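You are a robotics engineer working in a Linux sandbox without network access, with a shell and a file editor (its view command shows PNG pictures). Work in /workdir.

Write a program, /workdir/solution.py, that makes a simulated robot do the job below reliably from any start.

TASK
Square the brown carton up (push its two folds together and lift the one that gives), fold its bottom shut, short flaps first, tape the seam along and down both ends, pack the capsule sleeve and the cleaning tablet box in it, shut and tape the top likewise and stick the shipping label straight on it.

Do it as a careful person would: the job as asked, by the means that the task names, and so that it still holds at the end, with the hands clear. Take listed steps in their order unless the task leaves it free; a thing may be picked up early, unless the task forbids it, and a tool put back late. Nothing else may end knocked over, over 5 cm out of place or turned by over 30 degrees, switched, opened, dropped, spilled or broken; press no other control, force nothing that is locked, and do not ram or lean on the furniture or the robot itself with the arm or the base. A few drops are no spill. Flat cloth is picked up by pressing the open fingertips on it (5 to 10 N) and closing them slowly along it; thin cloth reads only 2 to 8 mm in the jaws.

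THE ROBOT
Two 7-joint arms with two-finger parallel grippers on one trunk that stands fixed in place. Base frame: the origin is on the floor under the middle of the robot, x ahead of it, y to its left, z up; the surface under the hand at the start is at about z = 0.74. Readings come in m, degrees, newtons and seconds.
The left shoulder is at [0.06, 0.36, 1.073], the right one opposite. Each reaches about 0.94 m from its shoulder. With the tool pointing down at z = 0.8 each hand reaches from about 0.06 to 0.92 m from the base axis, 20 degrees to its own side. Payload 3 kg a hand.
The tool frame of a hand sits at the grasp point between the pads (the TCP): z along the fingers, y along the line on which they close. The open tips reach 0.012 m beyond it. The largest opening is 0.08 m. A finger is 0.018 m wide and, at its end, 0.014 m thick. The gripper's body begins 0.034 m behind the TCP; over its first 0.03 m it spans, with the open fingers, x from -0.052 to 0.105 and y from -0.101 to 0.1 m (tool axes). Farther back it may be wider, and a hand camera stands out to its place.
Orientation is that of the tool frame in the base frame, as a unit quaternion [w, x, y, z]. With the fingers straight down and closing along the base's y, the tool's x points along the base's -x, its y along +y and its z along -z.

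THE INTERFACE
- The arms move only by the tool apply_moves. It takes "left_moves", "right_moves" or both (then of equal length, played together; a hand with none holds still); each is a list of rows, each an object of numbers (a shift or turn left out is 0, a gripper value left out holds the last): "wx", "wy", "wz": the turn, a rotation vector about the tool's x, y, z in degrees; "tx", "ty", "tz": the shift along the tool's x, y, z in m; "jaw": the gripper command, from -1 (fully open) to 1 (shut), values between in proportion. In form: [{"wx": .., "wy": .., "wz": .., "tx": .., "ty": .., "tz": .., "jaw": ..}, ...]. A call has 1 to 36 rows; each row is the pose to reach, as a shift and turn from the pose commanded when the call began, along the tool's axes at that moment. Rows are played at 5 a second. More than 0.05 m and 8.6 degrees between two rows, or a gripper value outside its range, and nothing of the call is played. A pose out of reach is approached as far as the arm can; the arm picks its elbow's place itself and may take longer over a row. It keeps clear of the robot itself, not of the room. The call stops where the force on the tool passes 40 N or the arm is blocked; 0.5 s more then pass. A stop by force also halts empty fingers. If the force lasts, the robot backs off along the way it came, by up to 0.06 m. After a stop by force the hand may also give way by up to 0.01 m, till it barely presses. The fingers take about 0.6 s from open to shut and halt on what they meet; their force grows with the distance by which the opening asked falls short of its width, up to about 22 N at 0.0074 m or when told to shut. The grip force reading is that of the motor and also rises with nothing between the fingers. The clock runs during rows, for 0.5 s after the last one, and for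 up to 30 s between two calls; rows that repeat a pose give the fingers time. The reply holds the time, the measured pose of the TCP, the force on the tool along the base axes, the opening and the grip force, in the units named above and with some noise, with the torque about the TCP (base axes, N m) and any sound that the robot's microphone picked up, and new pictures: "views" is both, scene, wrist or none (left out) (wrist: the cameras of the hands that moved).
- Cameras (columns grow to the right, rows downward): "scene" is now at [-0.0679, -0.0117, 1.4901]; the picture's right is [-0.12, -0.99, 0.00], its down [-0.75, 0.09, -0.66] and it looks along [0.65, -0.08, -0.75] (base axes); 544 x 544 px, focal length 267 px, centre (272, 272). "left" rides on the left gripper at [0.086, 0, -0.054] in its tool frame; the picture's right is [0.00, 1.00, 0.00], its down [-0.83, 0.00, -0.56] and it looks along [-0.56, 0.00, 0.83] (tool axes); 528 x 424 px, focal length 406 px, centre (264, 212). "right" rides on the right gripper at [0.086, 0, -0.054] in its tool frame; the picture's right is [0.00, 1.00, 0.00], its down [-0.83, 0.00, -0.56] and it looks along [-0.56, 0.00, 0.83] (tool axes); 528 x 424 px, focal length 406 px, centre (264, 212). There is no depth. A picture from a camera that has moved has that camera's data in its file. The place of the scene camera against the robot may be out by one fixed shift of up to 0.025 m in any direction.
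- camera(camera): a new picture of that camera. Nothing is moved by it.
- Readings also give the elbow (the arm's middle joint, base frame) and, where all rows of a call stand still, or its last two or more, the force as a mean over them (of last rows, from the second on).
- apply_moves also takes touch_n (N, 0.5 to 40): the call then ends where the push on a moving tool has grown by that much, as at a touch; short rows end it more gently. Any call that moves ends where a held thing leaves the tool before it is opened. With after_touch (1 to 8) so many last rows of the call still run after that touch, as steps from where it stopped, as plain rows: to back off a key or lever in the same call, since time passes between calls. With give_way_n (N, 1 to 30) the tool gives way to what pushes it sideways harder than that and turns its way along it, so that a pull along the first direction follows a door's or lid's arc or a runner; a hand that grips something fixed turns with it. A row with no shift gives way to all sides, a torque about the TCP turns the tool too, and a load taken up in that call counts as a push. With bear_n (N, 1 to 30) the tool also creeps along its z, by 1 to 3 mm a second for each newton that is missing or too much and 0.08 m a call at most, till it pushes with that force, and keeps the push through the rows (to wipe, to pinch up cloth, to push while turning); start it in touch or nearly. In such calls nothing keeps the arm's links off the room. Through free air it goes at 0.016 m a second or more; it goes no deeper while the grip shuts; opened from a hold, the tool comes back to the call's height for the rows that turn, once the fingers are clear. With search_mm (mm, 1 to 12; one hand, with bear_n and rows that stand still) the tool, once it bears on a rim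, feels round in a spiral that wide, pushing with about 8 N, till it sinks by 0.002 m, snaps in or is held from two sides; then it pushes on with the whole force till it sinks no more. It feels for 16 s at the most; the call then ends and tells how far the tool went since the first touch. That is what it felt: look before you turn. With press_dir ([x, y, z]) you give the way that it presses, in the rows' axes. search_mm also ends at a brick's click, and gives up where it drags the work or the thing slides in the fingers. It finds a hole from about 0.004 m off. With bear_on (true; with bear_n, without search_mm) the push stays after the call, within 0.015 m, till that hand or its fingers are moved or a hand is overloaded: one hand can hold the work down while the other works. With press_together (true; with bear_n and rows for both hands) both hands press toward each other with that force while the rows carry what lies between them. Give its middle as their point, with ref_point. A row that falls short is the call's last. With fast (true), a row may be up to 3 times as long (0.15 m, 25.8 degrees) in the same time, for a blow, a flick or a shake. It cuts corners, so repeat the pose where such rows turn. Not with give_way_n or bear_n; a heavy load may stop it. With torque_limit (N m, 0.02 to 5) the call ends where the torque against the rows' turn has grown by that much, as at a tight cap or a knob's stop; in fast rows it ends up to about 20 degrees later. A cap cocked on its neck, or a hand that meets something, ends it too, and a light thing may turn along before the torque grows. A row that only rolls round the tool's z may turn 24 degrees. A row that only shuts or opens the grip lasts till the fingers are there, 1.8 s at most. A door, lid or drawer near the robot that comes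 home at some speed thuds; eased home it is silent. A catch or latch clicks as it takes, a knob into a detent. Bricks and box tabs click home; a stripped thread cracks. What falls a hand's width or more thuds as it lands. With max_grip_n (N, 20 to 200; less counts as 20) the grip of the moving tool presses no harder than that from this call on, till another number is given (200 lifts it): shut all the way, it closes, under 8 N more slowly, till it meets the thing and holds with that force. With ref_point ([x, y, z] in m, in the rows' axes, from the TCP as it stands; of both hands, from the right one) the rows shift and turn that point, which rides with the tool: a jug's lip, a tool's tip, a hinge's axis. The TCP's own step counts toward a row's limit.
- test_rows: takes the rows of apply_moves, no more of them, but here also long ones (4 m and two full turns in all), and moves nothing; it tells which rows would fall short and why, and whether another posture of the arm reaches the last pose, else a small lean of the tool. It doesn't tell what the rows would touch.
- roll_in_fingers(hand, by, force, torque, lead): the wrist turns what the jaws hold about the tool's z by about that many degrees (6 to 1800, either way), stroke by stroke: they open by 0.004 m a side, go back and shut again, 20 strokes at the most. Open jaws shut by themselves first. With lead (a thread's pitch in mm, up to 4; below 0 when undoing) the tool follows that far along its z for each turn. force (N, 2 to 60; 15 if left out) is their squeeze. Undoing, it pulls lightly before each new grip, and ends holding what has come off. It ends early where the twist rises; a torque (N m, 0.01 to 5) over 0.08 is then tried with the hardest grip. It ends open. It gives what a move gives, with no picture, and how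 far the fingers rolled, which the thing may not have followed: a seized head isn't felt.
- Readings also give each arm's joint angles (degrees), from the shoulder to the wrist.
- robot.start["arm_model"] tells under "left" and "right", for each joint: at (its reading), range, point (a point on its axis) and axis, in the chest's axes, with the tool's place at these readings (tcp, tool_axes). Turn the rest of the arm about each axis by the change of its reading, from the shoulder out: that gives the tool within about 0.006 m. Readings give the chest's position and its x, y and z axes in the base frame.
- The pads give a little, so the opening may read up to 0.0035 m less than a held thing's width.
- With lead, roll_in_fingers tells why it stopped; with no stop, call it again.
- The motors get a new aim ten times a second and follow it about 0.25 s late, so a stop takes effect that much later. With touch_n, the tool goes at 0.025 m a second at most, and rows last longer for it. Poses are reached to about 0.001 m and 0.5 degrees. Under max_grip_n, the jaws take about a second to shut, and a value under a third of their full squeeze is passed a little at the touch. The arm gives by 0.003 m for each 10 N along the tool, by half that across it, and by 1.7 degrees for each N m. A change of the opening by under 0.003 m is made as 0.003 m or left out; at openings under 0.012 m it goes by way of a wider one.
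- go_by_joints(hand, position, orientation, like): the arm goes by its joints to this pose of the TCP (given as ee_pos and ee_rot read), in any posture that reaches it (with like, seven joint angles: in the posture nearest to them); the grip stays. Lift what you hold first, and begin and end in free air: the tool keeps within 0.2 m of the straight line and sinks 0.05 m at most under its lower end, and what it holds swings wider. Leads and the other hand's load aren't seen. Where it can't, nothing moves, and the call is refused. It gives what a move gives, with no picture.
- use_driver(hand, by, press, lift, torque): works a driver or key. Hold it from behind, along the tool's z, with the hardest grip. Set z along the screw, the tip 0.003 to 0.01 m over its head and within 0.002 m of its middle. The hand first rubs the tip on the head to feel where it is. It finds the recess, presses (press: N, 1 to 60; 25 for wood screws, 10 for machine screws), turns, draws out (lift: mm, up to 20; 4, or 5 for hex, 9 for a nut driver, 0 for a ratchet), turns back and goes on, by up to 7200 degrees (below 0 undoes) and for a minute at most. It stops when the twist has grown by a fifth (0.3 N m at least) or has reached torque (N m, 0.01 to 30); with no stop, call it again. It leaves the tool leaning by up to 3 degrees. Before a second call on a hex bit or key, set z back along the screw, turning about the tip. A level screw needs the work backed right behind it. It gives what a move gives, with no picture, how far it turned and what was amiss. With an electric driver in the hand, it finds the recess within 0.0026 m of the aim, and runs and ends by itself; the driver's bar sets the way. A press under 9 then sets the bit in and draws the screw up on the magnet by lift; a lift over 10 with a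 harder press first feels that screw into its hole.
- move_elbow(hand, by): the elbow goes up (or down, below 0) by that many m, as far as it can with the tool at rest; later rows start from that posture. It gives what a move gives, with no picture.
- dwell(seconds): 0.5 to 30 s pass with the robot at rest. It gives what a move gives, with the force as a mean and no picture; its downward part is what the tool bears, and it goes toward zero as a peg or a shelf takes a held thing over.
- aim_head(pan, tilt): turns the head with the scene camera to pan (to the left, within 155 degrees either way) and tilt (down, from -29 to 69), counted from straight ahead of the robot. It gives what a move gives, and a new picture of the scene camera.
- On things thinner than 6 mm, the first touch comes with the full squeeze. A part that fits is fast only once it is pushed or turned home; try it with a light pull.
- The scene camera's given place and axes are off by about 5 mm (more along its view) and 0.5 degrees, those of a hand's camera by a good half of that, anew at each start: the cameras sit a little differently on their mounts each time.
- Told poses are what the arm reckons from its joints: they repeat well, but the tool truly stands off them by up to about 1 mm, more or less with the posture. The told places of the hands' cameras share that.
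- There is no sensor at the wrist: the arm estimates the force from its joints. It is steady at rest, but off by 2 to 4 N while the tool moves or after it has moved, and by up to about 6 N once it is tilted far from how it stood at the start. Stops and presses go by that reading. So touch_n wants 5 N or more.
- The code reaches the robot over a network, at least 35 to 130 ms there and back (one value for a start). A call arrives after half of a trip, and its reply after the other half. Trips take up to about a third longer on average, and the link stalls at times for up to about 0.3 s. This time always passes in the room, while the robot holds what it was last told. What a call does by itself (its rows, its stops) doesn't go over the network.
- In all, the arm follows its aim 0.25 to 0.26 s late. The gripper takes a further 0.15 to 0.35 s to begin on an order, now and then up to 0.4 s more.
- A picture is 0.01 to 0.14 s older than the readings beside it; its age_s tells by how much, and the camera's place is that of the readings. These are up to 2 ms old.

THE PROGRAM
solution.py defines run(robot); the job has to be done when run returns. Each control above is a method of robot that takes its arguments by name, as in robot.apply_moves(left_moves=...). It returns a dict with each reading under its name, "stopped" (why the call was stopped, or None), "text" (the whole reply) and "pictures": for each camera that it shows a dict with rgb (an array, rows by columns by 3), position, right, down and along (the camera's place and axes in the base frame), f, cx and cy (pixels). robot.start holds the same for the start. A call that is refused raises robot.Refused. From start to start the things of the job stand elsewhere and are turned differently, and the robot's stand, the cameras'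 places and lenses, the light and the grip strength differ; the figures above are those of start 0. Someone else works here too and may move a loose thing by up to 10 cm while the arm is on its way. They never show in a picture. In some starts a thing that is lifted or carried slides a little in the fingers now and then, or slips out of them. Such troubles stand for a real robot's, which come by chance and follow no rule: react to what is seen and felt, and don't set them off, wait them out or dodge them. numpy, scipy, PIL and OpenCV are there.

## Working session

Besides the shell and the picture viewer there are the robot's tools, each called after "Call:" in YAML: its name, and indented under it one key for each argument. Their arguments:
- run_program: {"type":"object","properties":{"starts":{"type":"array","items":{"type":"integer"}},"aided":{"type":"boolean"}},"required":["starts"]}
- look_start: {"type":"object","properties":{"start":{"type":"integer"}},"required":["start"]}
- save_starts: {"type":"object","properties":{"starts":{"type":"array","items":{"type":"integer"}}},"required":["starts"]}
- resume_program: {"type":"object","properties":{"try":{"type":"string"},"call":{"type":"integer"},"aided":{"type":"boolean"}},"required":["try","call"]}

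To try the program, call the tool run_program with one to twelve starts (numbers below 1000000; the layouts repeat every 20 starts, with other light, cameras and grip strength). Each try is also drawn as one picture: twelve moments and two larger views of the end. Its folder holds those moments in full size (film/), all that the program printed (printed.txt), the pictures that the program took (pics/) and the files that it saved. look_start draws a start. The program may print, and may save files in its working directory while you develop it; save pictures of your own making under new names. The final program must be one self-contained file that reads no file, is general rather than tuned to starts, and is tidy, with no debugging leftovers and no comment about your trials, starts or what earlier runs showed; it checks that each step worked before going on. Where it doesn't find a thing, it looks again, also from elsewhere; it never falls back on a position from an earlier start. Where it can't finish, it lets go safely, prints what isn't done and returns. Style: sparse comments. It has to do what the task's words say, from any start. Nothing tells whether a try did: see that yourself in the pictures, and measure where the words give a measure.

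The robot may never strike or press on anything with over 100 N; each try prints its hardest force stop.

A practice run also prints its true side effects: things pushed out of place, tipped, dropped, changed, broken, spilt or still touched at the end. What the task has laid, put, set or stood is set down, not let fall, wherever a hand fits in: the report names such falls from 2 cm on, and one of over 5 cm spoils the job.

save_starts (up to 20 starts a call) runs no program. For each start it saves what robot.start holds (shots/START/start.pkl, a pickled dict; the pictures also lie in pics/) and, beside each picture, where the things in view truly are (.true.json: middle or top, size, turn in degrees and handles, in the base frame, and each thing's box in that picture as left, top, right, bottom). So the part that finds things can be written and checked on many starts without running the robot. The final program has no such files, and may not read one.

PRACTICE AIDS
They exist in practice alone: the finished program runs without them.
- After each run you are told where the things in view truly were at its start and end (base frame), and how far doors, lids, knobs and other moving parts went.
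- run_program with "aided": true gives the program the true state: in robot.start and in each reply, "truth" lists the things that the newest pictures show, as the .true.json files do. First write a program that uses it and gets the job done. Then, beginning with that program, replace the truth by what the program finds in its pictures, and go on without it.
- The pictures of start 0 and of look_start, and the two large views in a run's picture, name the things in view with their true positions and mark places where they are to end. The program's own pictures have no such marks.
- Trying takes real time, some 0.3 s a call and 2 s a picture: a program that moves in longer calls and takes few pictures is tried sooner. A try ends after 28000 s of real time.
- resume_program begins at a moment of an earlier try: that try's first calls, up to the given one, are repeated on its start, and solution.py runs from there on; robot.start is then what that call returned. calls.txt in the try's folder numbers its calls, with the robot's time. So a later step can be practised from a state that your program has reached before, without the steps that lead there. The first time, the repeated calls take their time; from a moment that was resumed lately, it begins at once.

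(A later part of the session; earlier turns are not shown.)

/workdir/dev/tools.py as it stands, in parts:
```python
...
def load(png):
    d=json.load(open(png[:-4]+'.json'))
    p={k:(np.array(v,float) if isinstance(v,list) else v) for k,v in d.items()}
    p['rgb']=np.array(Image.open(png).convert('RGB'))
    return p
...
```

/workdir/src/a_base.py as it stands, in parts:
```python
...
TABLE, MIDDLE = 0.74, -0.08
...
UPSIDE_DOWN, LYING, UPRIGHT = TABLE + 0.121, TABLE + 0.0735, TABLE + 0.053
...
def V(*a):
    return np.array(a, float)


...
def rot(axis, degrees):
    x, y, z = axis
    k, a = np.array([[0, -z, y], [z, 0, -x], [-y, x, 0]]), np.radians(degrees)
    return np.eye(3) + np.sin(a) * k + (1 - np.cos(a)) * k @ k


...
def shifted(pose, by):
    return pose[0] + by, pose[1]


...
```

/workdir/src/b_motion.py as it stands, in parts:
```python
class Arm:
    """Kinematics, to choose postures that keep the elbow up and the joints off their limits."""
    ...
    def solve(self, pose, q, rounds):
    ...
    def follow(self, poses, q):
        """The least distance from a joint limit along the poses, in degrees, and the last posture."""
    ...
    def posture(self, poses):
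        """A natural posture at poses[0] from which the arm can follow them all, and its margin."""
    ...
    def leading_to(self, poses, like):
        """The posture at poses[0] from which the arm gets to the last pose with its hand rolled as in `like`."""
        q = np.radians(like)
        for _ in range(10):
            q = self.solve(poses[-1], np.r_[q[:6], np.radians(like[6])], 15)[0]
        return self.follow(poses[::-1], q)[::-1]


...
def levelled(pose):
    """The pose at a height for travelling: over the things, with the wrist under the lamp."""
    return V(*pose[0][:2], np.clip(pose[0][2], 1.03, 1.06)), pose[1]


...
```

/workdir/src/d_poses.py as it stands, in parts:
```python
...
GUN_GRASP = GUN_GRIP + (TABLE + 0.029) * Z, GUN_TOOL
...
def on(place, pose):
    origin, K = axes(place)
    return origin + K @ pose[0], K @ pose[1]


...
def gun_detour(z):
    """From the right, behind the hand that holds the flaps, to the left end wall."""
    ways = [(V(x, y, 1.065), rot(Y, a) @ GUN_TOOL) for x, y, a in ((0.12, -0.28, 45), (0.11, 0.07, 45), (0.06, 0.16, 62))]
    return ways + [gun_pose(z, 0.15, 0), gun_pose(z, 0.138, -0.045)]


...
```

```bash
cd /workdir && cat src/z_dev.py; cat dev/k9.py
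```

```text
import base64, pickle, sys, traceback, zlib
np.set_printoptions(precision=3, suppress=True, linewidth=200)
#STATE
LOG = open("log.txt", "w", buffering=1)
VERBOSE = FIRST > 0


def log(*a, loud=False):
    print(*a, file=LOG)
    if loud or VERBOSE:
        print(*a)


WATCH = {"capsule sleeve": "cap", "cleaning tablet box": "tab", "red tape gun": "gun", "label feeder": "feeder", "brown carton": "carton"}


class Spy:
    def __init__(self, robot):
        self.r, self.start, self.Refused, self.n, self.T, self.t = robot, robot.start, robot.Refused, CALL0, {}, 0
        self.last, self.seen, self.inhand = robot.start, {}, {}

    def watch(self, reply):
        for t in reply.get("truth", []):
            n = WATCH.get(t["name"])
            if n is None:
                continue
            c = V(*t["centre"])
            poses = {}
            for h in HANDS:
                w, x, y, z = self.last[h + "_ee_rot"]
                poses[h] = V(*self.last[h + "_ee_pos"]), Rotation.from_quat([x, y, z, w]).as_matrix()
            h = min(HANDS, key=lambda h: np.linalg.norm(poses[h][0] - c))
            d = np.linalg.norm(poses[h][0] - c)
            holder = [k for k, v in self.job.held.items() if v[0][:3] == n or v[0] == GUN and n == "gun"]
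            if holder:
                rel = poses[holder[0]][1].T @ (c - poses[holder[0]][0])
                if n in self.inhand and np.linalg.norm(rel - self.inhand[n]) > 0.004:
                    log("  SLID", self.n, n, (1000 * self.inhand[n]).round(), (1000 * rel).round(), t["yaw"], t.get("tilt"), loud=np.linalg.norm(rel - self.inhand[n]) > 0.008 and not (n != 'gun' and poses[holder[0]][0][2] < 0.83 and self.t > 400))
                    self.inhand[n] = rel
                self.inhand.setdefault(n, rel)
            else:
                if n in self.seen and n not in self.inhand and np.linalg.norm(c - self.seen[n][0]) > 0.015 and (n != "carton" or min(d, self.seen[n][1]) > 0.19):
                    log("  MOVED", n, "calls", self.seen[n][2], self.n, "t%.0f" % self.t, self.seen[n][0], c, "tcp %.2f>%.2f" % (self.seen[n][1], d), loud=n != "carton" or self.n - self.seen[n][2] < 3)
                self.inhand.pop(n, None)
            self.seen[n] = c, d, self.n

    def __getattr__(self, name):
        def call(**kw):
            before = self.last
            try:
                reply = getattr(self.r, name)(**kw)
            except self.Refused as e:
                log("  ! refused", name, kw.get("hand"), str(e)[:150], loud=name != "go_by_joints")
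                raise
            self.n += 1
            self.t = reply.get("time_s", self.t)
            if "time_s" in reply:
                self.last = reply
            for line in reply["text"].split("\n"):
                if "short" in line or "leant" in line or ("heard" in line and "rip" not in line and "snap" not in line) or "stopped in" in line:
                    log("  !", self.n, line[:200 if "short" in line else 100], loud="as much as was asked" not in line)
            if name == "go_by_joints":
                h = kw["hand"]
                arm, q0, q1 = self.job.bot.arms[h], *(np.radians(r[h + "_joint angles"]) for r in (before, reply))
                poses = [arm.forward(q0 + (q1 - q0) * k)[:2] for k in np.linspace(0, 1, 15)]
                tops = np.array([p - r[:, 2] * d for p, r in poses for d in (0.21, 0.255)])
                lamp = np.maximum(1.39 - tops[:, 2], 0.57 - 0.47 * (tops[:, 2] - 1.39) - tops[:, 0])[tops[:, 1] > -0.25]
                print("  J", self.n, h[0], *np.degrees(q0).round().astype(int), ">", *np.degrees(q1).round().astype(int), "low %.2f lamp %.2f" % (hand_points(poses)[:, 2].min(), lamp.min(initial=1) - 0.05), file=LOG)
            self.T = {t["name"].replace("brown carton ", ""): t for t in reply.get("truth", [])} or self.T
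            self.watch(reply)
            return reply
        return call


def true_place(T, name):
    if name in SIZE:
        t = T.get("capsule sleeve" if name == SLEEVE else "cleaning tablet box")
        return t and V(*t["centre"][:2], t["yaw"])
    if name == LABEL:
        t = T.get("shipping label")
        return t and V(*t["centre"][:2], t["yaw"] + 90)
    if name == GUN:
        t = T.get("red tape gun")
        return t and V(*t["handles"][0][:2], t["yaw"])
    w = T.get("back wall")
    if w and w["now"] > 170:
        a = wrap(np.degrees(np.arctan2(w["axis"][1], w["axis"][0])), 180)
        return V(*(V(*w["centre"]) + rot(Z, a) @ V(0, 0.07, 0))[:2], a)
    for a, c, turn in (("left", "right", 0), ("back", "front", 90)):
        for end in ("bottom", "top"):
            if f"{a} {end} flap" in T and f"{c} {end} flap" in T:
                p, q = (np.array(T[f"{n} {end} flap"]["pivot"]) for n in (a, c))
                if abs(p[2] - q[2]) < 0.02 and p[2] > 0.825:
                    return V(*(p + q)[:2] / 2, np.degrees(np.arctan2(*(p - q)[1::-1])) - 90 + turn)
    if w and abs(w["axis"][2]) < 0.3:
        return V(*w["centre"][:2], np.degrees(np.arctan2(w["axis"][1], w["axis"][0])))


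def short(v):
    if isinstance(v, (np.ndarray, tuple, list)):
        v = np.asarray(v, float)
        return str(v.round().astype(int) if abs(v).max() > 1.2 and not isinstance(v, tuple) else v.round(3)).replace("  ", " ")
    return "%.4f" % v if isinstance(v, (float, np.floating)) else str(v)[:40]


def note(self, tag, *a):
    T = self.robot.T
    if tag in SHAPES:
        p = true_place(T, tag)
        err = "?" if p is None else "%.0f %.0f %.1f" % (*(a[0] - [*p, *a[0][3:]])[:2] * 1000, wrap(a[0][2] - p[2], 180))
        fl = " ".join(f"{n[0]}{n.split()[1][0]}{t['now']:.0f}" for n, t in sorted(T.items()) if "now" in t and n[0] in "bl") if tag == CARTON else ""
        log(" ", tag[:3], "%.3f %.3f" % tuple(a[0][:2]), a[0][2:].round(1), "m%.2f" % a[1], "err", err, fl, loud=a[1] < 0.65)
    elif tag == "peek":
        out = []
        for h in HANDS:
            v = View(self.picture(h), self.lenses[h], self.edge, self.bot.gap(h))
            if a[0]:
                f, m = v.fit(CARTON, lambda: a[0], [self.places[CARTON]], (0.006, 0.006, 3), 4, whole=False)
                out += [short((f - self.places[CARTON]) * (1000, 1000, 1)), "%.2f" % m]
        log("  peek", self.robot.n, *out)
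    elif tag == "trouble":
        log("  TROUBLE c%d" % self.robot.n, [f.name for f in traceback.extract_tb(sys.exc_info()[2])][1:], loud=True)
        log([(self.bot.pose(h)[0], self.bot.last[h + "_joint angles"]) for h in HANDS])
        self.picture("scene")
    else:
        log(" ", tag, *map(short, a))


Job.note = note


def run(robot):
    spy = Spy(robot)
    state = pickle.loads(zlib.decompress(base64.b64decode(STATE))) if STATE else None
    if state:
        spy.start = {**robot.start, **state["start"]}
    job = spy.job = Job(spy)
    if state:
        job.__dict__.update(state["job"])
        job.bot.aim = state["aim"]
        job.shapes = job.shapes or {CARTON: box_shape(UPRIGHT if FIRST > 8 else UPSIDE_DOWN, 85, 48)}
        job.seen = type("Blind", (), {"holds": lambda *a: False})()
        for c in HANDS:
            d = state["lenses"][c]
            job.lenses[c].__dict__.update(d if isinstance(d, dict) else {"tint": d[0], "shift": d[1]})

    def save(k):
        pickle.dump({"call": spy.n, "start": {n: spy.start[n] for n in ("arm_model", "chest position")}, "aim": job.bot.aim,
                     "lenses": {c: l.__dict__ for c, l in job.lenses.items()},
                     "job": {n: v for n, v in job.__dict__.items() if n not in ("robot", "bot", "lenses", "seen")}}, open(f"state{k}.pkl", "wb"))

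    plan = job.steps()
    for k in range(FIRST, min(LAST, len(plan))):
        save(k)
        log(k, plan[k].what[:24], "t%.0f c%d" % (spy.t, spy.n))
        if not job.carry_out(plan[max(0, k - 1)], plan[k]):
            log("GAVE UP", k, loud=True)
            break
        if k == 0:
            log("  edge %.3f" % job.edge, "bench", job.bench, "flat", job.choose_flat())
    else:
        save(k + 1)
        log("END", k + 1, loud=True)
    if LAST >= len(plan):
        job.withdraw()
import pickle,glob,sys
exec(''.join(open(f).read() for f in sorted(glob.glob('/workdir/src/[a-f]_*.py'))))
np.set_printoptions(precision=3,suppress=True,linewidth=200)
st=pickle.load(open('/workdir/runs/100_start121/state14.pkl','rb'))
arm=Arm(st['start']['arm_model'][R],np.array(st['start']['chest position']))
def elbow(q):
    r, t, points = np.eye(3), np.zeros(3), []
    for point, axis, angle in zip(arm.points, arm.axes, np.degrees(q - arm.q0)):
        points.append(r @ point + t); m = rot(r@axis, angle)
        r, t = m @ r, m @ (t - points[-1]) + points[-1]
    return points[3]
rng=np.random.default_rng(0)
for gun in ((0.326,-0.357,3),(0.35,-0.44,5),(0.34,-0.49,16)):
    pose=on(gun,GUN_GRASP); above=shifted(pose,0.05*Z)
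    for dx in (0.05,0.11):
        high=shifted(pose,V(dx,0,0.24)); out=[]
        for _ in range(150):
            q=rng.uniform(arm.low,arm.high); q[1]=abs(q[1])*rng.choice([-1,1])
            q,miss=arm.solve(pose,q,60)
            if miss>1e-3 or abs(q[0])>2: continue
            m,q2=arm.follow([pose,above,high,levelled(high)],q)
            out.append((m,np.degrees(q).round(),np.degrees(q2).round(),elbow(q).round(2),elbow(q2).round(2)))
        print(gun,dx)
        for o in sorted(out,key=lambda o:-o[0])[:5]: print('  ',round(o[0]),*o[1:])
```

```bash
cd /workdir && grep -n -A14 "def take_gun" src_ctx10a/f_job.py; grep -n "GUN_GRIP" src_ctx10a/*.py; cat runs/104_start121/log.txt | cut -c1-220 | head -80; ls runs | tail -12
```

```text
250:    def take_gun(self):
251-        bot, pose = self.bot, on(self.places[GUN], GUN_GRASP)
252-        above, high = shifted(pose, 0.05 * Z), shifted(pose, GUN_LIFT)
253-        bot.enter({R: [high, above, pose]}, {R: 0.05})
254-        bot.move(R, above)
255-        self.confirm(GUN, R)
256-        bot.lower(R, pose)
257-        bot.jaws(R, 0.0)
258-        self.gun_rest = self.gun_rest or pose
259-        self.held[R] = Load(GUN, 0.015, self.gun_rest)
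260-        bot.move(R, above, high)
261-        self.check_held(R)
262-
263-    def tape(self, z):
264-        bot, place, end = self.bot, self.places[CARTON], HALF[1]
src_ctx10a/d_poses.py:6:GUN_GRIP, GUN_ROLLER = V(0.05, 0, 0), V(0.235, -0.033, 0)
src_ctx10a/d_poses.py:8:GUN_GRASP, GUN_LIFT = (GUN_GRIP + (TABLE + 0.029) * Z, GUN_TOOL), V(0.05, 0, 0.24)
src_ctx10a/d_poses.py:107:    return V(0, along, z + HALF[2] + up) + gun @ (GUN_GRIP - GUN_ROLLER), gun @ GUN_TOOL
14 tape the top t0 c326
  J 328 l 55 -8 -9 129 15 65 35 > -2 -42 2 158 2 63 -1 low 1.04 lamp 0.10
  tap 0.326 -0.357 [3.4] m0.86 err -3 1 0.4 
  J 334 l -2 -42 2 158 2 63 -1 > 78 -36 -53 158 -50 26 22 low 1.02 lamp 0.18
  confirm car [-2 -2 4] 0.7066
  hold [ 70 26 -12 132 36 -5 -19] [-3 -3 6] 0.1000
  J 341 r -15 -38 -2 156 -2 62 -16 > -3 -25 4 156 4 31 -6 low 1.02 lamp 0.95
  confirm tap [-2 0 0] 0.8669
  ! 347 right hand out of reach, approached as far as the arm can: row 4 (row 4: the arm can't take that pose from this posture; short by 0.041 m and 0.0 degrees)
  TROUBLE c347 ['tape', 'take_gun', 'move', 'move_all', 'play']
[(array([ 0.428, -0.111,  0.86 ]), [70.5, 25.6, -11.9, 131.7, 35.8, -4.7, -19.3]), (array([ 0.405, -0.354,  0.858]), [64.1, -2.9, -46.3, 166.7, 75.5, -6.7, -62.2])]
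  J 352 r -38 -57 42 167 49 53 -38 > -3 -25 4 156 5 31 -6 low 1.02 lamp 0.95
  ! 357 right hand out of reach, approached as far as the arm can: row 4 (row 4: the arm can't take that pose from this posture; short by 0.042 m and 0.0 degrees)
  ! 358 right hand out of reach, approached as far as the arm can: row 1 (row 1: the arm can't take that pose from this posture; short by 0.041 m and 0.0 degrees)
  J 359 r -110 4 128 166 78 -7 -65 > -16 -38 -2 156 -1 63 -16 low 0.83 lamp 0.95
  J 362 l 123 2 -71 134 -6 17 13 > -2 -42 2 158 2 64 -2 low 0.99 lamp 0.13
  J 365 l -2 -42 2 158 2 64 -2 > 37 -22 -4 142 13 69 24 low 1.04 lamp 0.13
  car 0.423 -0.047 [ 4. 85. 48.] m0.91 err 1 0 0.3 bt45 bw90 lt86 lw90
  J 369 l 42 -7 4 128 17 66 34 > -2 -42 2 158 2 64 -2 low 1.04 lamp 0.10
  tap 0.326 -0.357 [3.8] m0.86 err -3 0 0.8 
  J 375 l -2 -42 2 158 2 64 -2 > 81 -38 -55 157 -55 28 29 low 1.02 lamp 0.18
  confirm car [-0.75 0.75 0. ] 0.8071
  hold [ 72 25 -15 134 30 -6 -11] [ 1 -2 7] 0.1000
  J 382 r -15 -38 -2 156 -2 62 -16 > -3 -25 4 156 5 31 -7 low 1.02 lamp 0.95
  confirm tap [-3 0 0] 0.8367
  ! 388 right hand out of reach, approached as far as the arm can: row 4 (row 4: the arm can't take that pose from this posture; short by 0.041 m and 0.0 degrees)
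  TROUBLE c388 ['tape', 'take_gun', 'move', 'move_all', 'play']
[(array([ 0.428, -0.102,  0.86 ]), [72.4, 25.2, -14.8, 133.6, 30.0, -5.5, -11.1]), (array([ 0.404, -0.354,  0.858]), [66.6, -3.6, -49.2, 167.1, 74.3, -6.6, -61.9])]
  J 393 r -37 -57 42 167 49 53 -37 > -3 -25 4 156 4 31 -6 low 1.02 lamp 0.95
  ! 398 right hand out of reach, approached as far as the arm can: row 7 (row 7: joint 5, 6 at its end (1 is at the shoulder); short by 0.015 m and 1.0 degrees)
  ! 399 right hand out of reach, approached as far as the arm can: row 1 (row 1: joint 5, 6 at its end (1 is at the shoulder); short by 0.023 m and 0.0 degrees)
  J 400 r -85 8 91 130 165 -33 -167 > -16 -38 -2 156 -1 62 -17 low 0.96 lamp 0.95
  J 403 l 133 0 -82 135 -14 18 22 > -2 -42 2 158 2 64 -1 low 0.98 lamp 0.13
  J 406 l -2 -42 2 158 2 64 -1 > 37 -22 -4 143 12 69 24 low 1.04 lamp 0.13
  car 0.421 -0.040 [ 6.2 80.  48. ] m0.91 err 1 1 0.3 bt45 bw90 lt86 lw90
  confirm car [ 0 -3 0] 0.9015
  MOVED cap calls 414 415 t988 [ 0.449 -0.028  0.767] [ 0.449 -0.053  0.767] tcp 0.13>0.13
  MOVED tab calls 414 415 t988 [ 0.399 -0.061  0.765] [ 0.394 -0.077  0.765] tcp 0.12>0.12
  car 0.419 -0.059 [-2.  85.  47.5] m0.92 err 1 1 0.2 bt45 bw90 lt86 lw90
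  J 421 l 43 -7 4 128 17 65 35 > -2 -42 2 158 2 64 -2 low 1.04 lamp 0.11
  tap 0.327 -0.356 [3.7] m0.86 err -2 1 0.7 
  J 427 l -2 -42 2 158 2 64 -2 > 76 -37 -51 159 -46 25 16 low 1.01 lamp 0.17
  confirm car [-2 1 2] 0.7897
  hold [ 68 25 -8 132 42 -5 -28] [-2 -2 8] 0.1000
  confirm tap [-3 0 0] 0.8680
  ! 438 right hand out of reach, approached as far as the arm can: row 4 (row 4: the arm can't take that pose from this posture; short by 0.041 m and 0.0 degrees)
  TROUBLE c438 ['tape', 'take_gun', 'move', 'move_all', 'play']
[(array([ 0.419, -0.114,  0.86 ]), [68.2, 25.3, -8.0, 131.5, 41.8, -5.4, -27.7]), (array([ 0.405, -0.353,  0.858]), [66.8, -3.5, -49.3, 167.2, 73.7, -6.8, -61.1])]
  J 443 r -38 -57 42 167 50 53 -38 > -3 -25 4 157 4 31 -6 low 1.02 lamp 0.95
  ! 446 stopped in row 7 (right hand): the force on the tool changed by as much as was asked; the commanded 
  ! 448 right hand out of reach, approached as far as the arm can: row 4 (row 4: the arm can't take that pose from this posture; short by 0.043 m and 0.0 degrees)
  ! 449 right hand out of reach, approached as far as the arm can: row 1 (row 1: joint 3, 4 at its end (1 is at the shoulder); short by 0.034 m and 0.0 degrees)
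  J 450 r -152 7 164 173 43 -5 -35 > -15 -38 -2 156 -1 62 -16 low 0.79 lamp 0.95
  J 453 l 117 2 -65 135 -5 17 11 > -2 -42 2 158 2 64 -2 low 1.00 lamp 0.13
  J 456 l -2 -42 2 158 2 64 -2 > 37 -23 -4 143 13 69 24 low 1.04 lamp 0.13
  car 0.417 -0.057 [-0.9 85.  48. ] m0.91 err 1 0 0.2 bt45 bw90 lt86 lw90
  J 460 l 42 -7 4 128 17 65 34 > -3 -42 2 158 2 64 -2 low 1.04 lamp 0.11
  tap 0.326 -0.357 [3.8] m0.86 err -2 0 0.8 
  J 466 l -3 -42 2 158 2 64 -2 > 77 -38 -52 159 -49 26 20 low 1.02 lamp 0.17
  confirm car [-1 1 2] 0.7983
  hold [ 69 25 -10 133 37 -6 -22] [-1 0 9] 0.0000
  J 473 r -15 -38 -2 156 -2 63 -16 > -3 -25 4 156 4 31 -6 low 1.02 lamp 0.95
  confirm tap [-2 0 0] 0.8555
  ! 479 right hand out of reach, approached as far as the arm can: row 4 (row 4: the arm can't take that pose from this posture; short by 0.041 m and 0.0 degrees)
  TROUBLE c479 ['tape', 'take_gun', 'move', 'move_all', 'play']
[(array([ 0.419, -0.112,  0.86 ]), [69.2, 25.0, -9.6, 132.6, 36.9, -5.7, -21.9]), (array([ 0.404, -0.353,  0.857]), [73.0, -3.1, -55.0, 166.2, 78.3, -6.9, -65.4])]
  J 484 r -36 -57 41 167 48 52 -37 > -3 -25 4 156 5 31 -6 low 1.02 lamp 0.95
  ! 489 right hand out of reach, approached as far as the arm can: row 4 (row 4: the arm can't take that pose from this posture; short by 0.042 m and 0.0 degrees)
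  ! 490 right hand out of reach, approached as far as the arm can: row 1 (row 1: the arm can't take that pose from this posture; short by 0.041 m and 0.0 degrees)
  J 491 r -101 4 119 166 81 -8 -68 > -16 -38 -2 156 -1 62 -16 low 0.83 lamp 0.95
  J 494 l 119 1 -66 135 -9 17 15 > -2 -42 2 158 2 63 -2 low 1.00 lamp 0.13
  J 497 l -2 -42 2 158 2 63 -2 > 37 -23 -4 143 13 69 24 low 1.04 lamp 0.13
  car 0.416 -0.054 [-0.2 85.  48.8] m0.92 err 0 0 0.3 bt45 bw90 lt86 lw90
  J 501 l 42 -8 4 129 17 65 34 > -2 -42 2 158 2 64 -2 low 1.04 lamp 0.11
  tap 0.326 -0.356 [3.8] m0.86 err -2 1 0.8 
  J 507 l -2 -42 2 158 2 64 -2 > 78 -38 -53 159 -51 26 22 low 1.02 lamp 0.18
  confirm car [-2 -1 2] 0.7801
  hold [ 69 25 -9 133 36 -6 -20] [ 0 -2 8] 0.1000
  J 514 r -15 -38 -2 156 -2 62 -16 > -3 -25 4 156 4 31 -6 low 1.02 lamp 0.95
  confirm tap [0. 0. 0.] 0.8164
096_start112
097_start106
098_start106
099_start106
100_start120
100_start121
100_start122
100_start124
101_start121
102_start121
103_start121
104_start121
```

```bash
cd /workdir && grep -n -E "^(6|14) tape|  J .* r |gun|TROUBLE|!" runs/100_start121/log.txt | cut -c1-200 | head -90; python - <<'E'
import pickle,numpy as np
st=pickle.load(open('/workdir/runs/100_start121/state14.pkl','rb'))
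print(st['start']['arm_model']['right']['range'])
E
```

```text
15:  ! 39 stopped in row 12 (left hand): the force on the tool changed by as much as was asked; the commanded 
21:  J 69 r 10 10 -21 132 57 115 93 > -16 -38 -2 156 -1 63 -16 low 0.95 lamp 0.95
30:6 tape the bottom t286 c102
35:  J 118 r -9 -39 -7 156 -5 63 -13 > -5 -39 7 166 8 35 -7 low 1.02 lamp 0.95
37:  ! 124 stopped in row 4 (right hand): the held thing left the tool; the commanded pose is now the measured 
38:  TROUBLE c124 ['tape', 'take_gun', 'move', 'move_all', 'play', 'take']
41:  J 132 r -40 -64 44 169 53 58 -39 > -16 -38 -2 156 -1 62 -17 low 1.02 lamp 0.95
52:  TROUBLE c163 ['tape', 'roll']
54:  J 168 r -50 13 56 108 -7 92 9 > -7 -53 10 174 14 42 -12 low 1.01 lamp 0.95
55:  J 175 r -50 -77 52 168 63 72 -46 > -16 -38 -2 156 -1 62 -16 low 1.02 lamp 0.95
65:  ! 206 the left wrist leant on something, up to 17 N
67:  ! 207 the left wrist leant on something, up to 20 N
68:  ! 208 the left wrist leant on something, up to 6 N
72:  J 220 r -50 -77 51 168 62 72 -46 > -16 -38 -2 156 -1 62 -17 low 1.02 lamp 0.95
81:  J 249 r 13 4 -23 136 54 105 78 > -16 -38 -2 156 -1 63 -16 low 0.95 lamp 0.95
104:  J 311 r -6 -39 -11 156 -8 63 -11 > 20 -15 -10 141 -3 53 -168 low 1.02 lamp 0.95
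106:  J 323 r 21 18 9 99 12 90 -153 > -16 -38 -1 156 -1 62 -17 low 1.02 lamp 0.03
108:14 tape the top t809 c326
120:  J 365 r -49 -76 51 169 62 71 -46 > -16 -38 -2 156 -1 62 -17 low 1.02 lamp 0.95
126:  J 375 r -16 -38 -2 156 -1 62 -17 > 44 -18 -12 157 -61 2 -178 low 1.00 lamp 0.20
128:  J 384 r 56 27 9 98 -50 27 -169 > 12 -2 -18 131 35 89 -30 low 0.97 lamp 0.10
[[-164.0, 164.0], [-99.0, 99.0], [-164.0, 164.0], [6.0, 174.0], [-164.0, 164.0], [-33.0, 179.0], [-209.0, 119.0]]
```

```bash
cd /workdir && grep -h "^  tap " runs/09[3-9]*/log.txt runs/10*/log.txt | awk '{print $2,$3,$4}' | sort | uniq | awk 'NR%3==0' | head -30; cat > dev/k10.py <<'E'
import pickle,glob,sys
exec(''.join(open(f).read() for f in sorted(glob.glob('/workdir/src/[a-f]_*.py'))))
np.set_printoptions(precision=3,suppress=True,linewidth=200)
st=pickle.load(open('/workdir/runs/100_start121/state14.pkl','rb'))
arm=Arm(st['start']['arm_model'][R],np.array(st['start']['chest position']))
bench=V(0.425,-0.08,0)
for gun in ((0.31,-0.357,3),(0.326,-0.357,3),(0.326,-0.357,20),(0.326,-0.357,-15),(0.35,-0.44,5),(0.34,-0.49,16),(0.34,-0.43,-10),(0.37,-0.46,0),(0.36,-0.36,0),(0.39,-0.36,0),(0.42,-0.4,0)):
    pose=on(gun,GUN_GRASP); above=shifted(pose,0.05*Z); high=shifted(pose,V(max(0.04,0.49-pose[0][0]),0,0.24))
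    poses=[levelled(high),high,above,pose]
    q,m=arm.posture(poses)
    print(gun,'natural %.0f'%m,np.degrees(q).round())
    for like in ([-86,-48,117,161,125,37,-84],[-80,-45,95,160,100,30,-65]):
        q,m=arm.leading_to(poses,like)
        m2,q2=arm.follow(poses,q)
        det=[on(bench,p) for p in gun_detour(UPSIDE_DOWN)]
        m3,q3=arm.follow([high]+det,arm.follow(poses[:2],q)[1])
        print('     swung %.0f'%m,np.degrees(q).round(),'%.0f'%m2,np.degrees(q2).round(),'%.0f'%m3,np.degrees(q3).round())
E
python dev/k10.py
```

```text
0.326 -0.356 [3.8]
0.326 -0.357 [3.4]
0.327 -0.357 [3.4]
0.363 -0.517 [-0.3]
0.427 -0.394 [-4.2]
0.472 -0.484 [-0.3]
0.488 -0.397 [-3.1]
0.493 -0.442 [0.2]
(0.31, -0.357, 3) natural -37 [ -3. -25.   4. 156.   4.  31.  -6.]
     swung 6 [-57. -44.  58. 152.  55.  48. -41.] 7 [-91. -39. 120. 162. 129.  29. -93.] 16 [-124.  -55.  143.   58.   67.  141.   42.]
     swung 3 [-73. -69.  67. 150.  73.  71. -51.] 3 [-70. -67. 116. 167. 129.  54. -70.] 16 [-116.  -62.  124.   57.   81.  149.   39.]
(0.326, -0.357, 3) natural -11 [ -3. -25.   4. 156.   4.  31.  -6.]
     swung 8 [-57. -44.  58. 152.  55.  49. -41.] 9 [-93. -40. 120. 160. 127.  30. -91.] 16 [-123.  -55.  142.   58.   67.  141.   42.]
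     swung 5 [-73. -68.  67. 150.  73.  71. -51.] 6 [-74. -67. 115. 164. 127.  54. -70.] 16 [-116.  -62.  124.   57.   81.  149.   39.]
(0.326, -0.357, 20) natural -24 [  0. -24.   2. 156.  11.  32. -26.]
     swung 5 [-72. -65.  65. 149.  73.  73. -67.] 5 [-75. -63. 113. 165. 126.  56. -89.] 16 [-116.  -63.  122.   57.   82.  149.   39.]
     swung 0 [-86. -96.  65. 148.  89. 103. -71.] -0 [-59. -92. 119. 168. 135.  80. -71.] 2 [-111.  -73.  103.   57.  101.  158.   40.]
(0.326, -0.357, -15) natural -33 [ -0. -25.  -1. 156.  -8.  32.  21.]
     swung -26 [ -79.   17.   93.  136.  136.  -33. -119.] -78 [ -84.   12.   94.  123.  152.  -33. -138.] -48 [ -74.    9.   83.  124.  156.  -33. -141.]
     swung 9 [-59. -45.  60. 152.  51.  46. -21.] -33 [-121.  -11.  119.  174.  -16.  -20.   30.] 16 [-125.  -54.  145.   58.   65.  140.   42.]
(0.35, -0.44, 5) natural 6 [-11. -23.   0. 155.   9.  32. -23.]
     swung 11 [-86. -66.  66. 148.  74.  73. -65.] 11 [-96. -64. 112. 159. 122.  56. -90.] 16 [-115.  -63.  121.   57.   83.  150.   39.]
     swung 2 [-99. -94.  66. 147.  88. 101. -69.] 0 [-82. -95. 115. 163. 132.  82. -73.] 4 [-111.  -73.  102.   57.  102.  158.   40.]
(0.34, -0.49, 16) natural 10 [-14. -21.  -3. 152.  15.  35. -44.]
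     swung -0 [-109.  -96.   65.  145.   91.  109.  -86.] -0 [-93. -95. 113. 162. 131.  89. -93.] 2 [-111.  -75.   98.   57.  107.  161.   40.]
     swung -0 [-109.  -96.   65.  145.   91.  109.  -86.] -0 [-93. -95. 113. 162. 131.  89. -93.] 2 [-111.  -75.   98.   57.  107.  161.   40.]
(0.34, -0.43, -10) natural 1 [ -7. -23.  -4. 155.  -2.  31.   1.]
     swung 12 [-72. -46.  61. 151.  57.  50. -41.] 12 [-113.  -38.  122.  156.  124.   28.  -93.] 16 [-121.  -57.  138.   58.   70.  143.   41.]
     swung 9 [-86. -70.  68. 149.  74.  72. -50.] 9 [-91. -69. 114. 161. 124.  55. -71.] 16 [-116.  -63.  122.   57.   83.  150.   39.]
(0.37, -0.46, 0) natural 10 [-14. -22.   0. 154.   8.  31. -20.]
     swung 15 [-87. -61.  66. 148.  71.  68. -62.] 16 [-105.  -59.  113.  155.  119.   50.  -90.] 16 [-116.  -62.  124.   57.   81.  149.   39.]
     swung 10 [-99. -87.  67. 147.  85.  93. -66.] 9 [-92. -89. 112. 158. 127.  76. -75.] 12 [-112.  -70.  107.   57.   96.  156.   39.]
(0.36, -0.36, 0) natural 2 [ -4. -25.   4. 156.   3.  31.  -2.]
     swung 12 [-56. -42.  57. 153.  52.  46. -37.] -15 [-41.  34.  48. 163.  44. -33. -45.] 16 [-125.  -54.  145.   58.   65.  140.   42.]
     swung 12 [-70. -62.  66. 150.  69.  64. -47.] 12 [-85. -59. 115. 158. 122.  45. -73.] 16 [-118.  -60.  129.   57.   77.  147.   40.]
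(0.39, -0.36, 0) natural 7 [ -4. -25.   4. 156.   3.  31.  -2.]
     swung 15 [-56. -42.  57. 153.  52.  46. -37.] 6 [-26.  28.  33. 161.  35. -27. -33.] 16 [-125.  -54.  145.   58.   65.  140.   42.]
     swung 16 [-69. -60.  65. 151.  67.  62. -46.] 16 [-91. -56. 116. 153. 118.  41. -74.] 16 [-119.  -59.  130.   57.   76.  146.   40.]
(0.42, -0.4, 0) natural 11 [ -7. -19.   1. 152.   4.  30.  -8.]
     swung 21 [-70. -42.  64. 147.  56.  49. -45.] 21 [-121.  -37.  131.  145.  113.   22.  -91.] 16 [-122.  -57.  138.   58.   70.  143.   41.]
     swung 21 [-82. -63.  69. 145.  73.  68. -53.] 22 [-97. -65. 113. 149. 116.  50. -75.] 16 [-116.  -62.  124.   57.   81.  148.   39.]
```

```bash
cd /workdir && cat > dev/k11.py <<'E'
import pickle,glob,sys
exec(''.join(open(f).read() for f in sorted(glob.glob('/workdir/src/[a-f]_*.py'))))
np.set_printoptions(precision=3,suppress=True,linewidth=200)
st=pickle.load(open('/workdir/runs/100_start121/state14.pkl','rb'))
arm=Arm(st['start']['arm_model'][R],np.array(st['start']['chest position']))
bench=V(0.425,-0.08,0)
def tipped(a,up,fw=0):
    nose=V(0.247,0,TABLE); r=rot(Y,a)
    return nose+r@(GUN_GRASP[0]-nose)+up*Z+fw*X, r@GUN_GRASP[1]
for gun in ((0.31,-0.357,3),(0.326,-0.357,3),(0.35,-0.44,5),(0.34,-0.49,16),(0.49,-0.44,0),(0.55,-0.44,0)):
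    poses=[on(gun,tipped(*v)) for v in ((0,0),(3,0.002),(6,0.004),(12,0.008),(18,0.03),(20,0.08),(20,0.16))]
    q,m=arm.posture(poses[::-1])
    print(gun,'natural %.0f'%m)
    for p in poses[::-1]:
        q,miss=arm.solve(p,q,30); print('    ',p[0],np.degrees(q).round(),round(miss*1000,1))
E
python dev/k11.py; python - <<'E'
import json,glob
for i in range(40):
    for f in sorted(glob.glob(f'/workdir/shots/{i}/pics/*.true.json')):
        d=json.load(open(f)); d=d if isinstance(d,list) else d.get('things',d)
        g=[t for t in d if t['name']=='red tape gun']
        if g: print(i,g[0]['handles'][0],g[0]['yaw']); break
E
```

```text
(0.31, -0.357, 3) natural -13
     [ 0.387 -0.353  0.993] [  0. -32.   1. 162.   1.  53.  -2.] 0.1
     [ 0.387 -0.353  0.913] [  0. -20.   1. 167.   1.  36.  -2.] 0.0
     [ 0.384 -0.353  0.857] [  0.  -9.   1. 169.   1.  20.  -2.] 0.1
     [ 0.376 -0.354  0.816] [  1.   1.   1. 173.   3.   0.  -4.] 0.3
     [ 0.37  -0.354  0.793] [ -7.  11.   9. 174.   5. -17.  -6.] 12.6
     [ 0.368 -0.354  0.781] [ -8.  17.   9. 174.   5. -26.  -7.] 13.7
     [ 0.366 -0.354  0.769] [ -7.  24.   8. 174.   4. -33.  -7.] 11.2
(0.326, -0.357, 3) natural 0
     [ 0.403 -0.353  0.993] [  1. -29.   1. 159.   0.  52.  -2.] 0.0
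     [ 0.403 -0.353  0.913] [  1. -17.   1. 164.   0.  36.  -2.] 0.0
     [ 0.4   -0.353  0.857] [  1.  -7.   1. 167.   0.  21.  -2.] 0.1
     [ 0.392 -0.354  0.816] [  1.   3.   1. 170.   2.   1.  -4.] 0.1
     [ 0.386 -0.354  0.793] [ -5.  11.   7. 173.   4. -15.  -6.] 0.0
     [ 0.384 -0.354  0.781] [ -6.  17.   7. 173.   4. -24.  -6.] 0.0
     [ 0.382 -0.354  0.769] [ -6.  23.   7. 173.   3. -33.  -6.] 0.0
(0.35, -0.44, 5) natural 5
     [ 0.427 -0.433  0.993] [ -9. -23.  -2. 154.  -2.  51. -15.] 0.0
     [ 0.427 -0.433  0.913] [ -9. -12.  -2. 159.  -2.  36. -15.] 0.2
     [ 0.424 -0.434  0.857] [ -9.  -2.  -3. 161.  -1.  22. -16.] 0.1
     [ 0.416 -0.434  0.816] [-12.   6.   2. 165.  14.   4. -28.] 0.0
     [ 0.41  -0.435  0.793] [-42.  15.  35. 166.  32. -11. -46.] 0.0
     [ 0.408 -0.435  0.781] [-49.  22.  40. 166.  29. -20. -47.] 0.2
     [ 0.406 -0.435  0.769] [-53.  28.  40. 166.  25. -28. -47.] 0.0
(0.34, -0.49, 16) natural 4
     [ 0.414 -0.469  0.993] [-14. -24.  -3. 155.  -3.  51. -30.] 0.0
     [ 0.414 -0.469  0.913] [-14. -12.  -3. 159.  -4.  35. -30.] 0.3
     [ 0.411 -0.47   0.857] [-13.  -3.  -4. 162.  -1.  21. -32.] 0.1
     [ 0.404 -0.472  0.816] [-17.   6.   3. 164.  24.   6. -54.] 0.0
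     [ 0.398 -0.473  0.793] [-47.  16.  38. 159.  71.  -5. -98.] 0.1
     [ 0.396 -0.474  0.781] [ -75.   33.   62.  158.   68.  -21. -106.] 0.0
     [ 0.394 -0.475  0.769] [ -81.   42.   63.  160.   57.  -29. -103.] 0.0
(0.49, -0.44, 0) natural 22
     [ 0.567 -0.44   0.993] [ -4.   1.  -5. 129.  -0.  52.  -9.] 0.1
     [ 0.567 -0.44   0.913] [ -4.   9.  -5. 132.   1.  41.  -9.] 0.1
     [ 0.564 -0.44   0.857] [ -5.  15.  -4. 135.   2.  30. -10.] 0.0
     [ 0.556 -0.44   0.816] [ -6.  19.  -2. 140.   6.  15. -14.] 0.1
     [ 0.55  -0.44   0.793] [-11.  23.   3. 143.  10.   3. -18.] 0.2
     [ 0.548 -0.44   0.781] [-15.  26.   7. 144.  11.  -4. -20.] 0.0
     [ 0.546 -0.44   0.769] [-19.  29.  11. 145.  11. -11. -22.] 0.0
(0.55, -0.44, 0) natural 29
     [ 0.627 -0.44   0.993] [ -2.  10.  -6. 117.   1.  55.  -9.] 0.2
     [ 0.627 -0.44   0.913] [ -3.  18.  -6. 120.   2.  45.  -9.] 0.1
     [ 0.624 -0.44   0.857] [ -3.  23.  -5. 123.   3.  35. -10.] 0.0
     [ 0.616 -0.44   0.816] [ -5.  26.  -3. 128.   6.  21. -13.] 0.1
     [ 0.61  -0.44   0.793] [ -8.  28.   0. 132.   9.   8. -16.] 0.1
     [ 0.608 -0.44   0.781] [-10.  30.   3. 133.  10.   2. -18.] 0.0
     [ 0.606 -0.44   0.769] [-13.  33.   6. 134.  11.  -4. -20.] 0.0
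0 [0.473, -0.484, 0.769] -1.0
2 [0.361, -0.516, 0.769] -1.0
4 [0.472, -0.387, 0.769] -3.0
5 [0.402, -0.492, 0.769] 2.0
6 [0.491, -0.443, 0.769] 0.0
7 [0.351, -0.444, 0.769] 5.0
8 [0.454, -0.352, 0.769] 4.0
9 [0.37, -0.459, 0.769] 10.0
10 [0.42, -0.459, 0.769] 10.0
11 [0.42, -0.509, 0.769] 10.0
13 [0.344, -0.492, 0.769] 16.0
14 [0.42, -0.459, 0.769] 10.0
15 [0.343, -0.428, 0.769] 2.0
16 [0.456, -0.327, 0.769] -9.0
17 [0.489, -0.399, 0.769] -3.0
19 [0.483, -0.355, 0.769] 3.0
20 [0.473, -0.484, 0.769] -1.0
22 [0.361, -0.516, 0.769] -1.0
23 [0.426, -0.392, 0.769] -4.0
24 [0.472, -0.387, 0.769] -3.0
25 [0.401, -0.492, 0.769] 2.0
26 [0.491, -0.443, 0.769] 0.0
27 [0.351, -0.444, 0.769] 5.0
28 [0.454, -0.352, 0.769] 4.0
29 [0.37, -0.459, 0.769] 10.0
30 [0.42, -0.459, 0.769] 10.0
31 [0.42, -0.509, 0.769] 10.0
32 [0.522, -0.45, 0.769] -1.0
33 [0.344, -0.492, 0.769] 16.0
34 [0.42, -0.459, 0.769] 10.0
35 [0.343, -0.428, 0.769] 2.0
36 [0.456, -0.327, 0.769] -9.0
37 [0.489, -0.399, 0.769] -3.0
38 [0.509, -0.493, 0.769] -1.0
39 [0.483, -0.355, 0.769] 3.0
```

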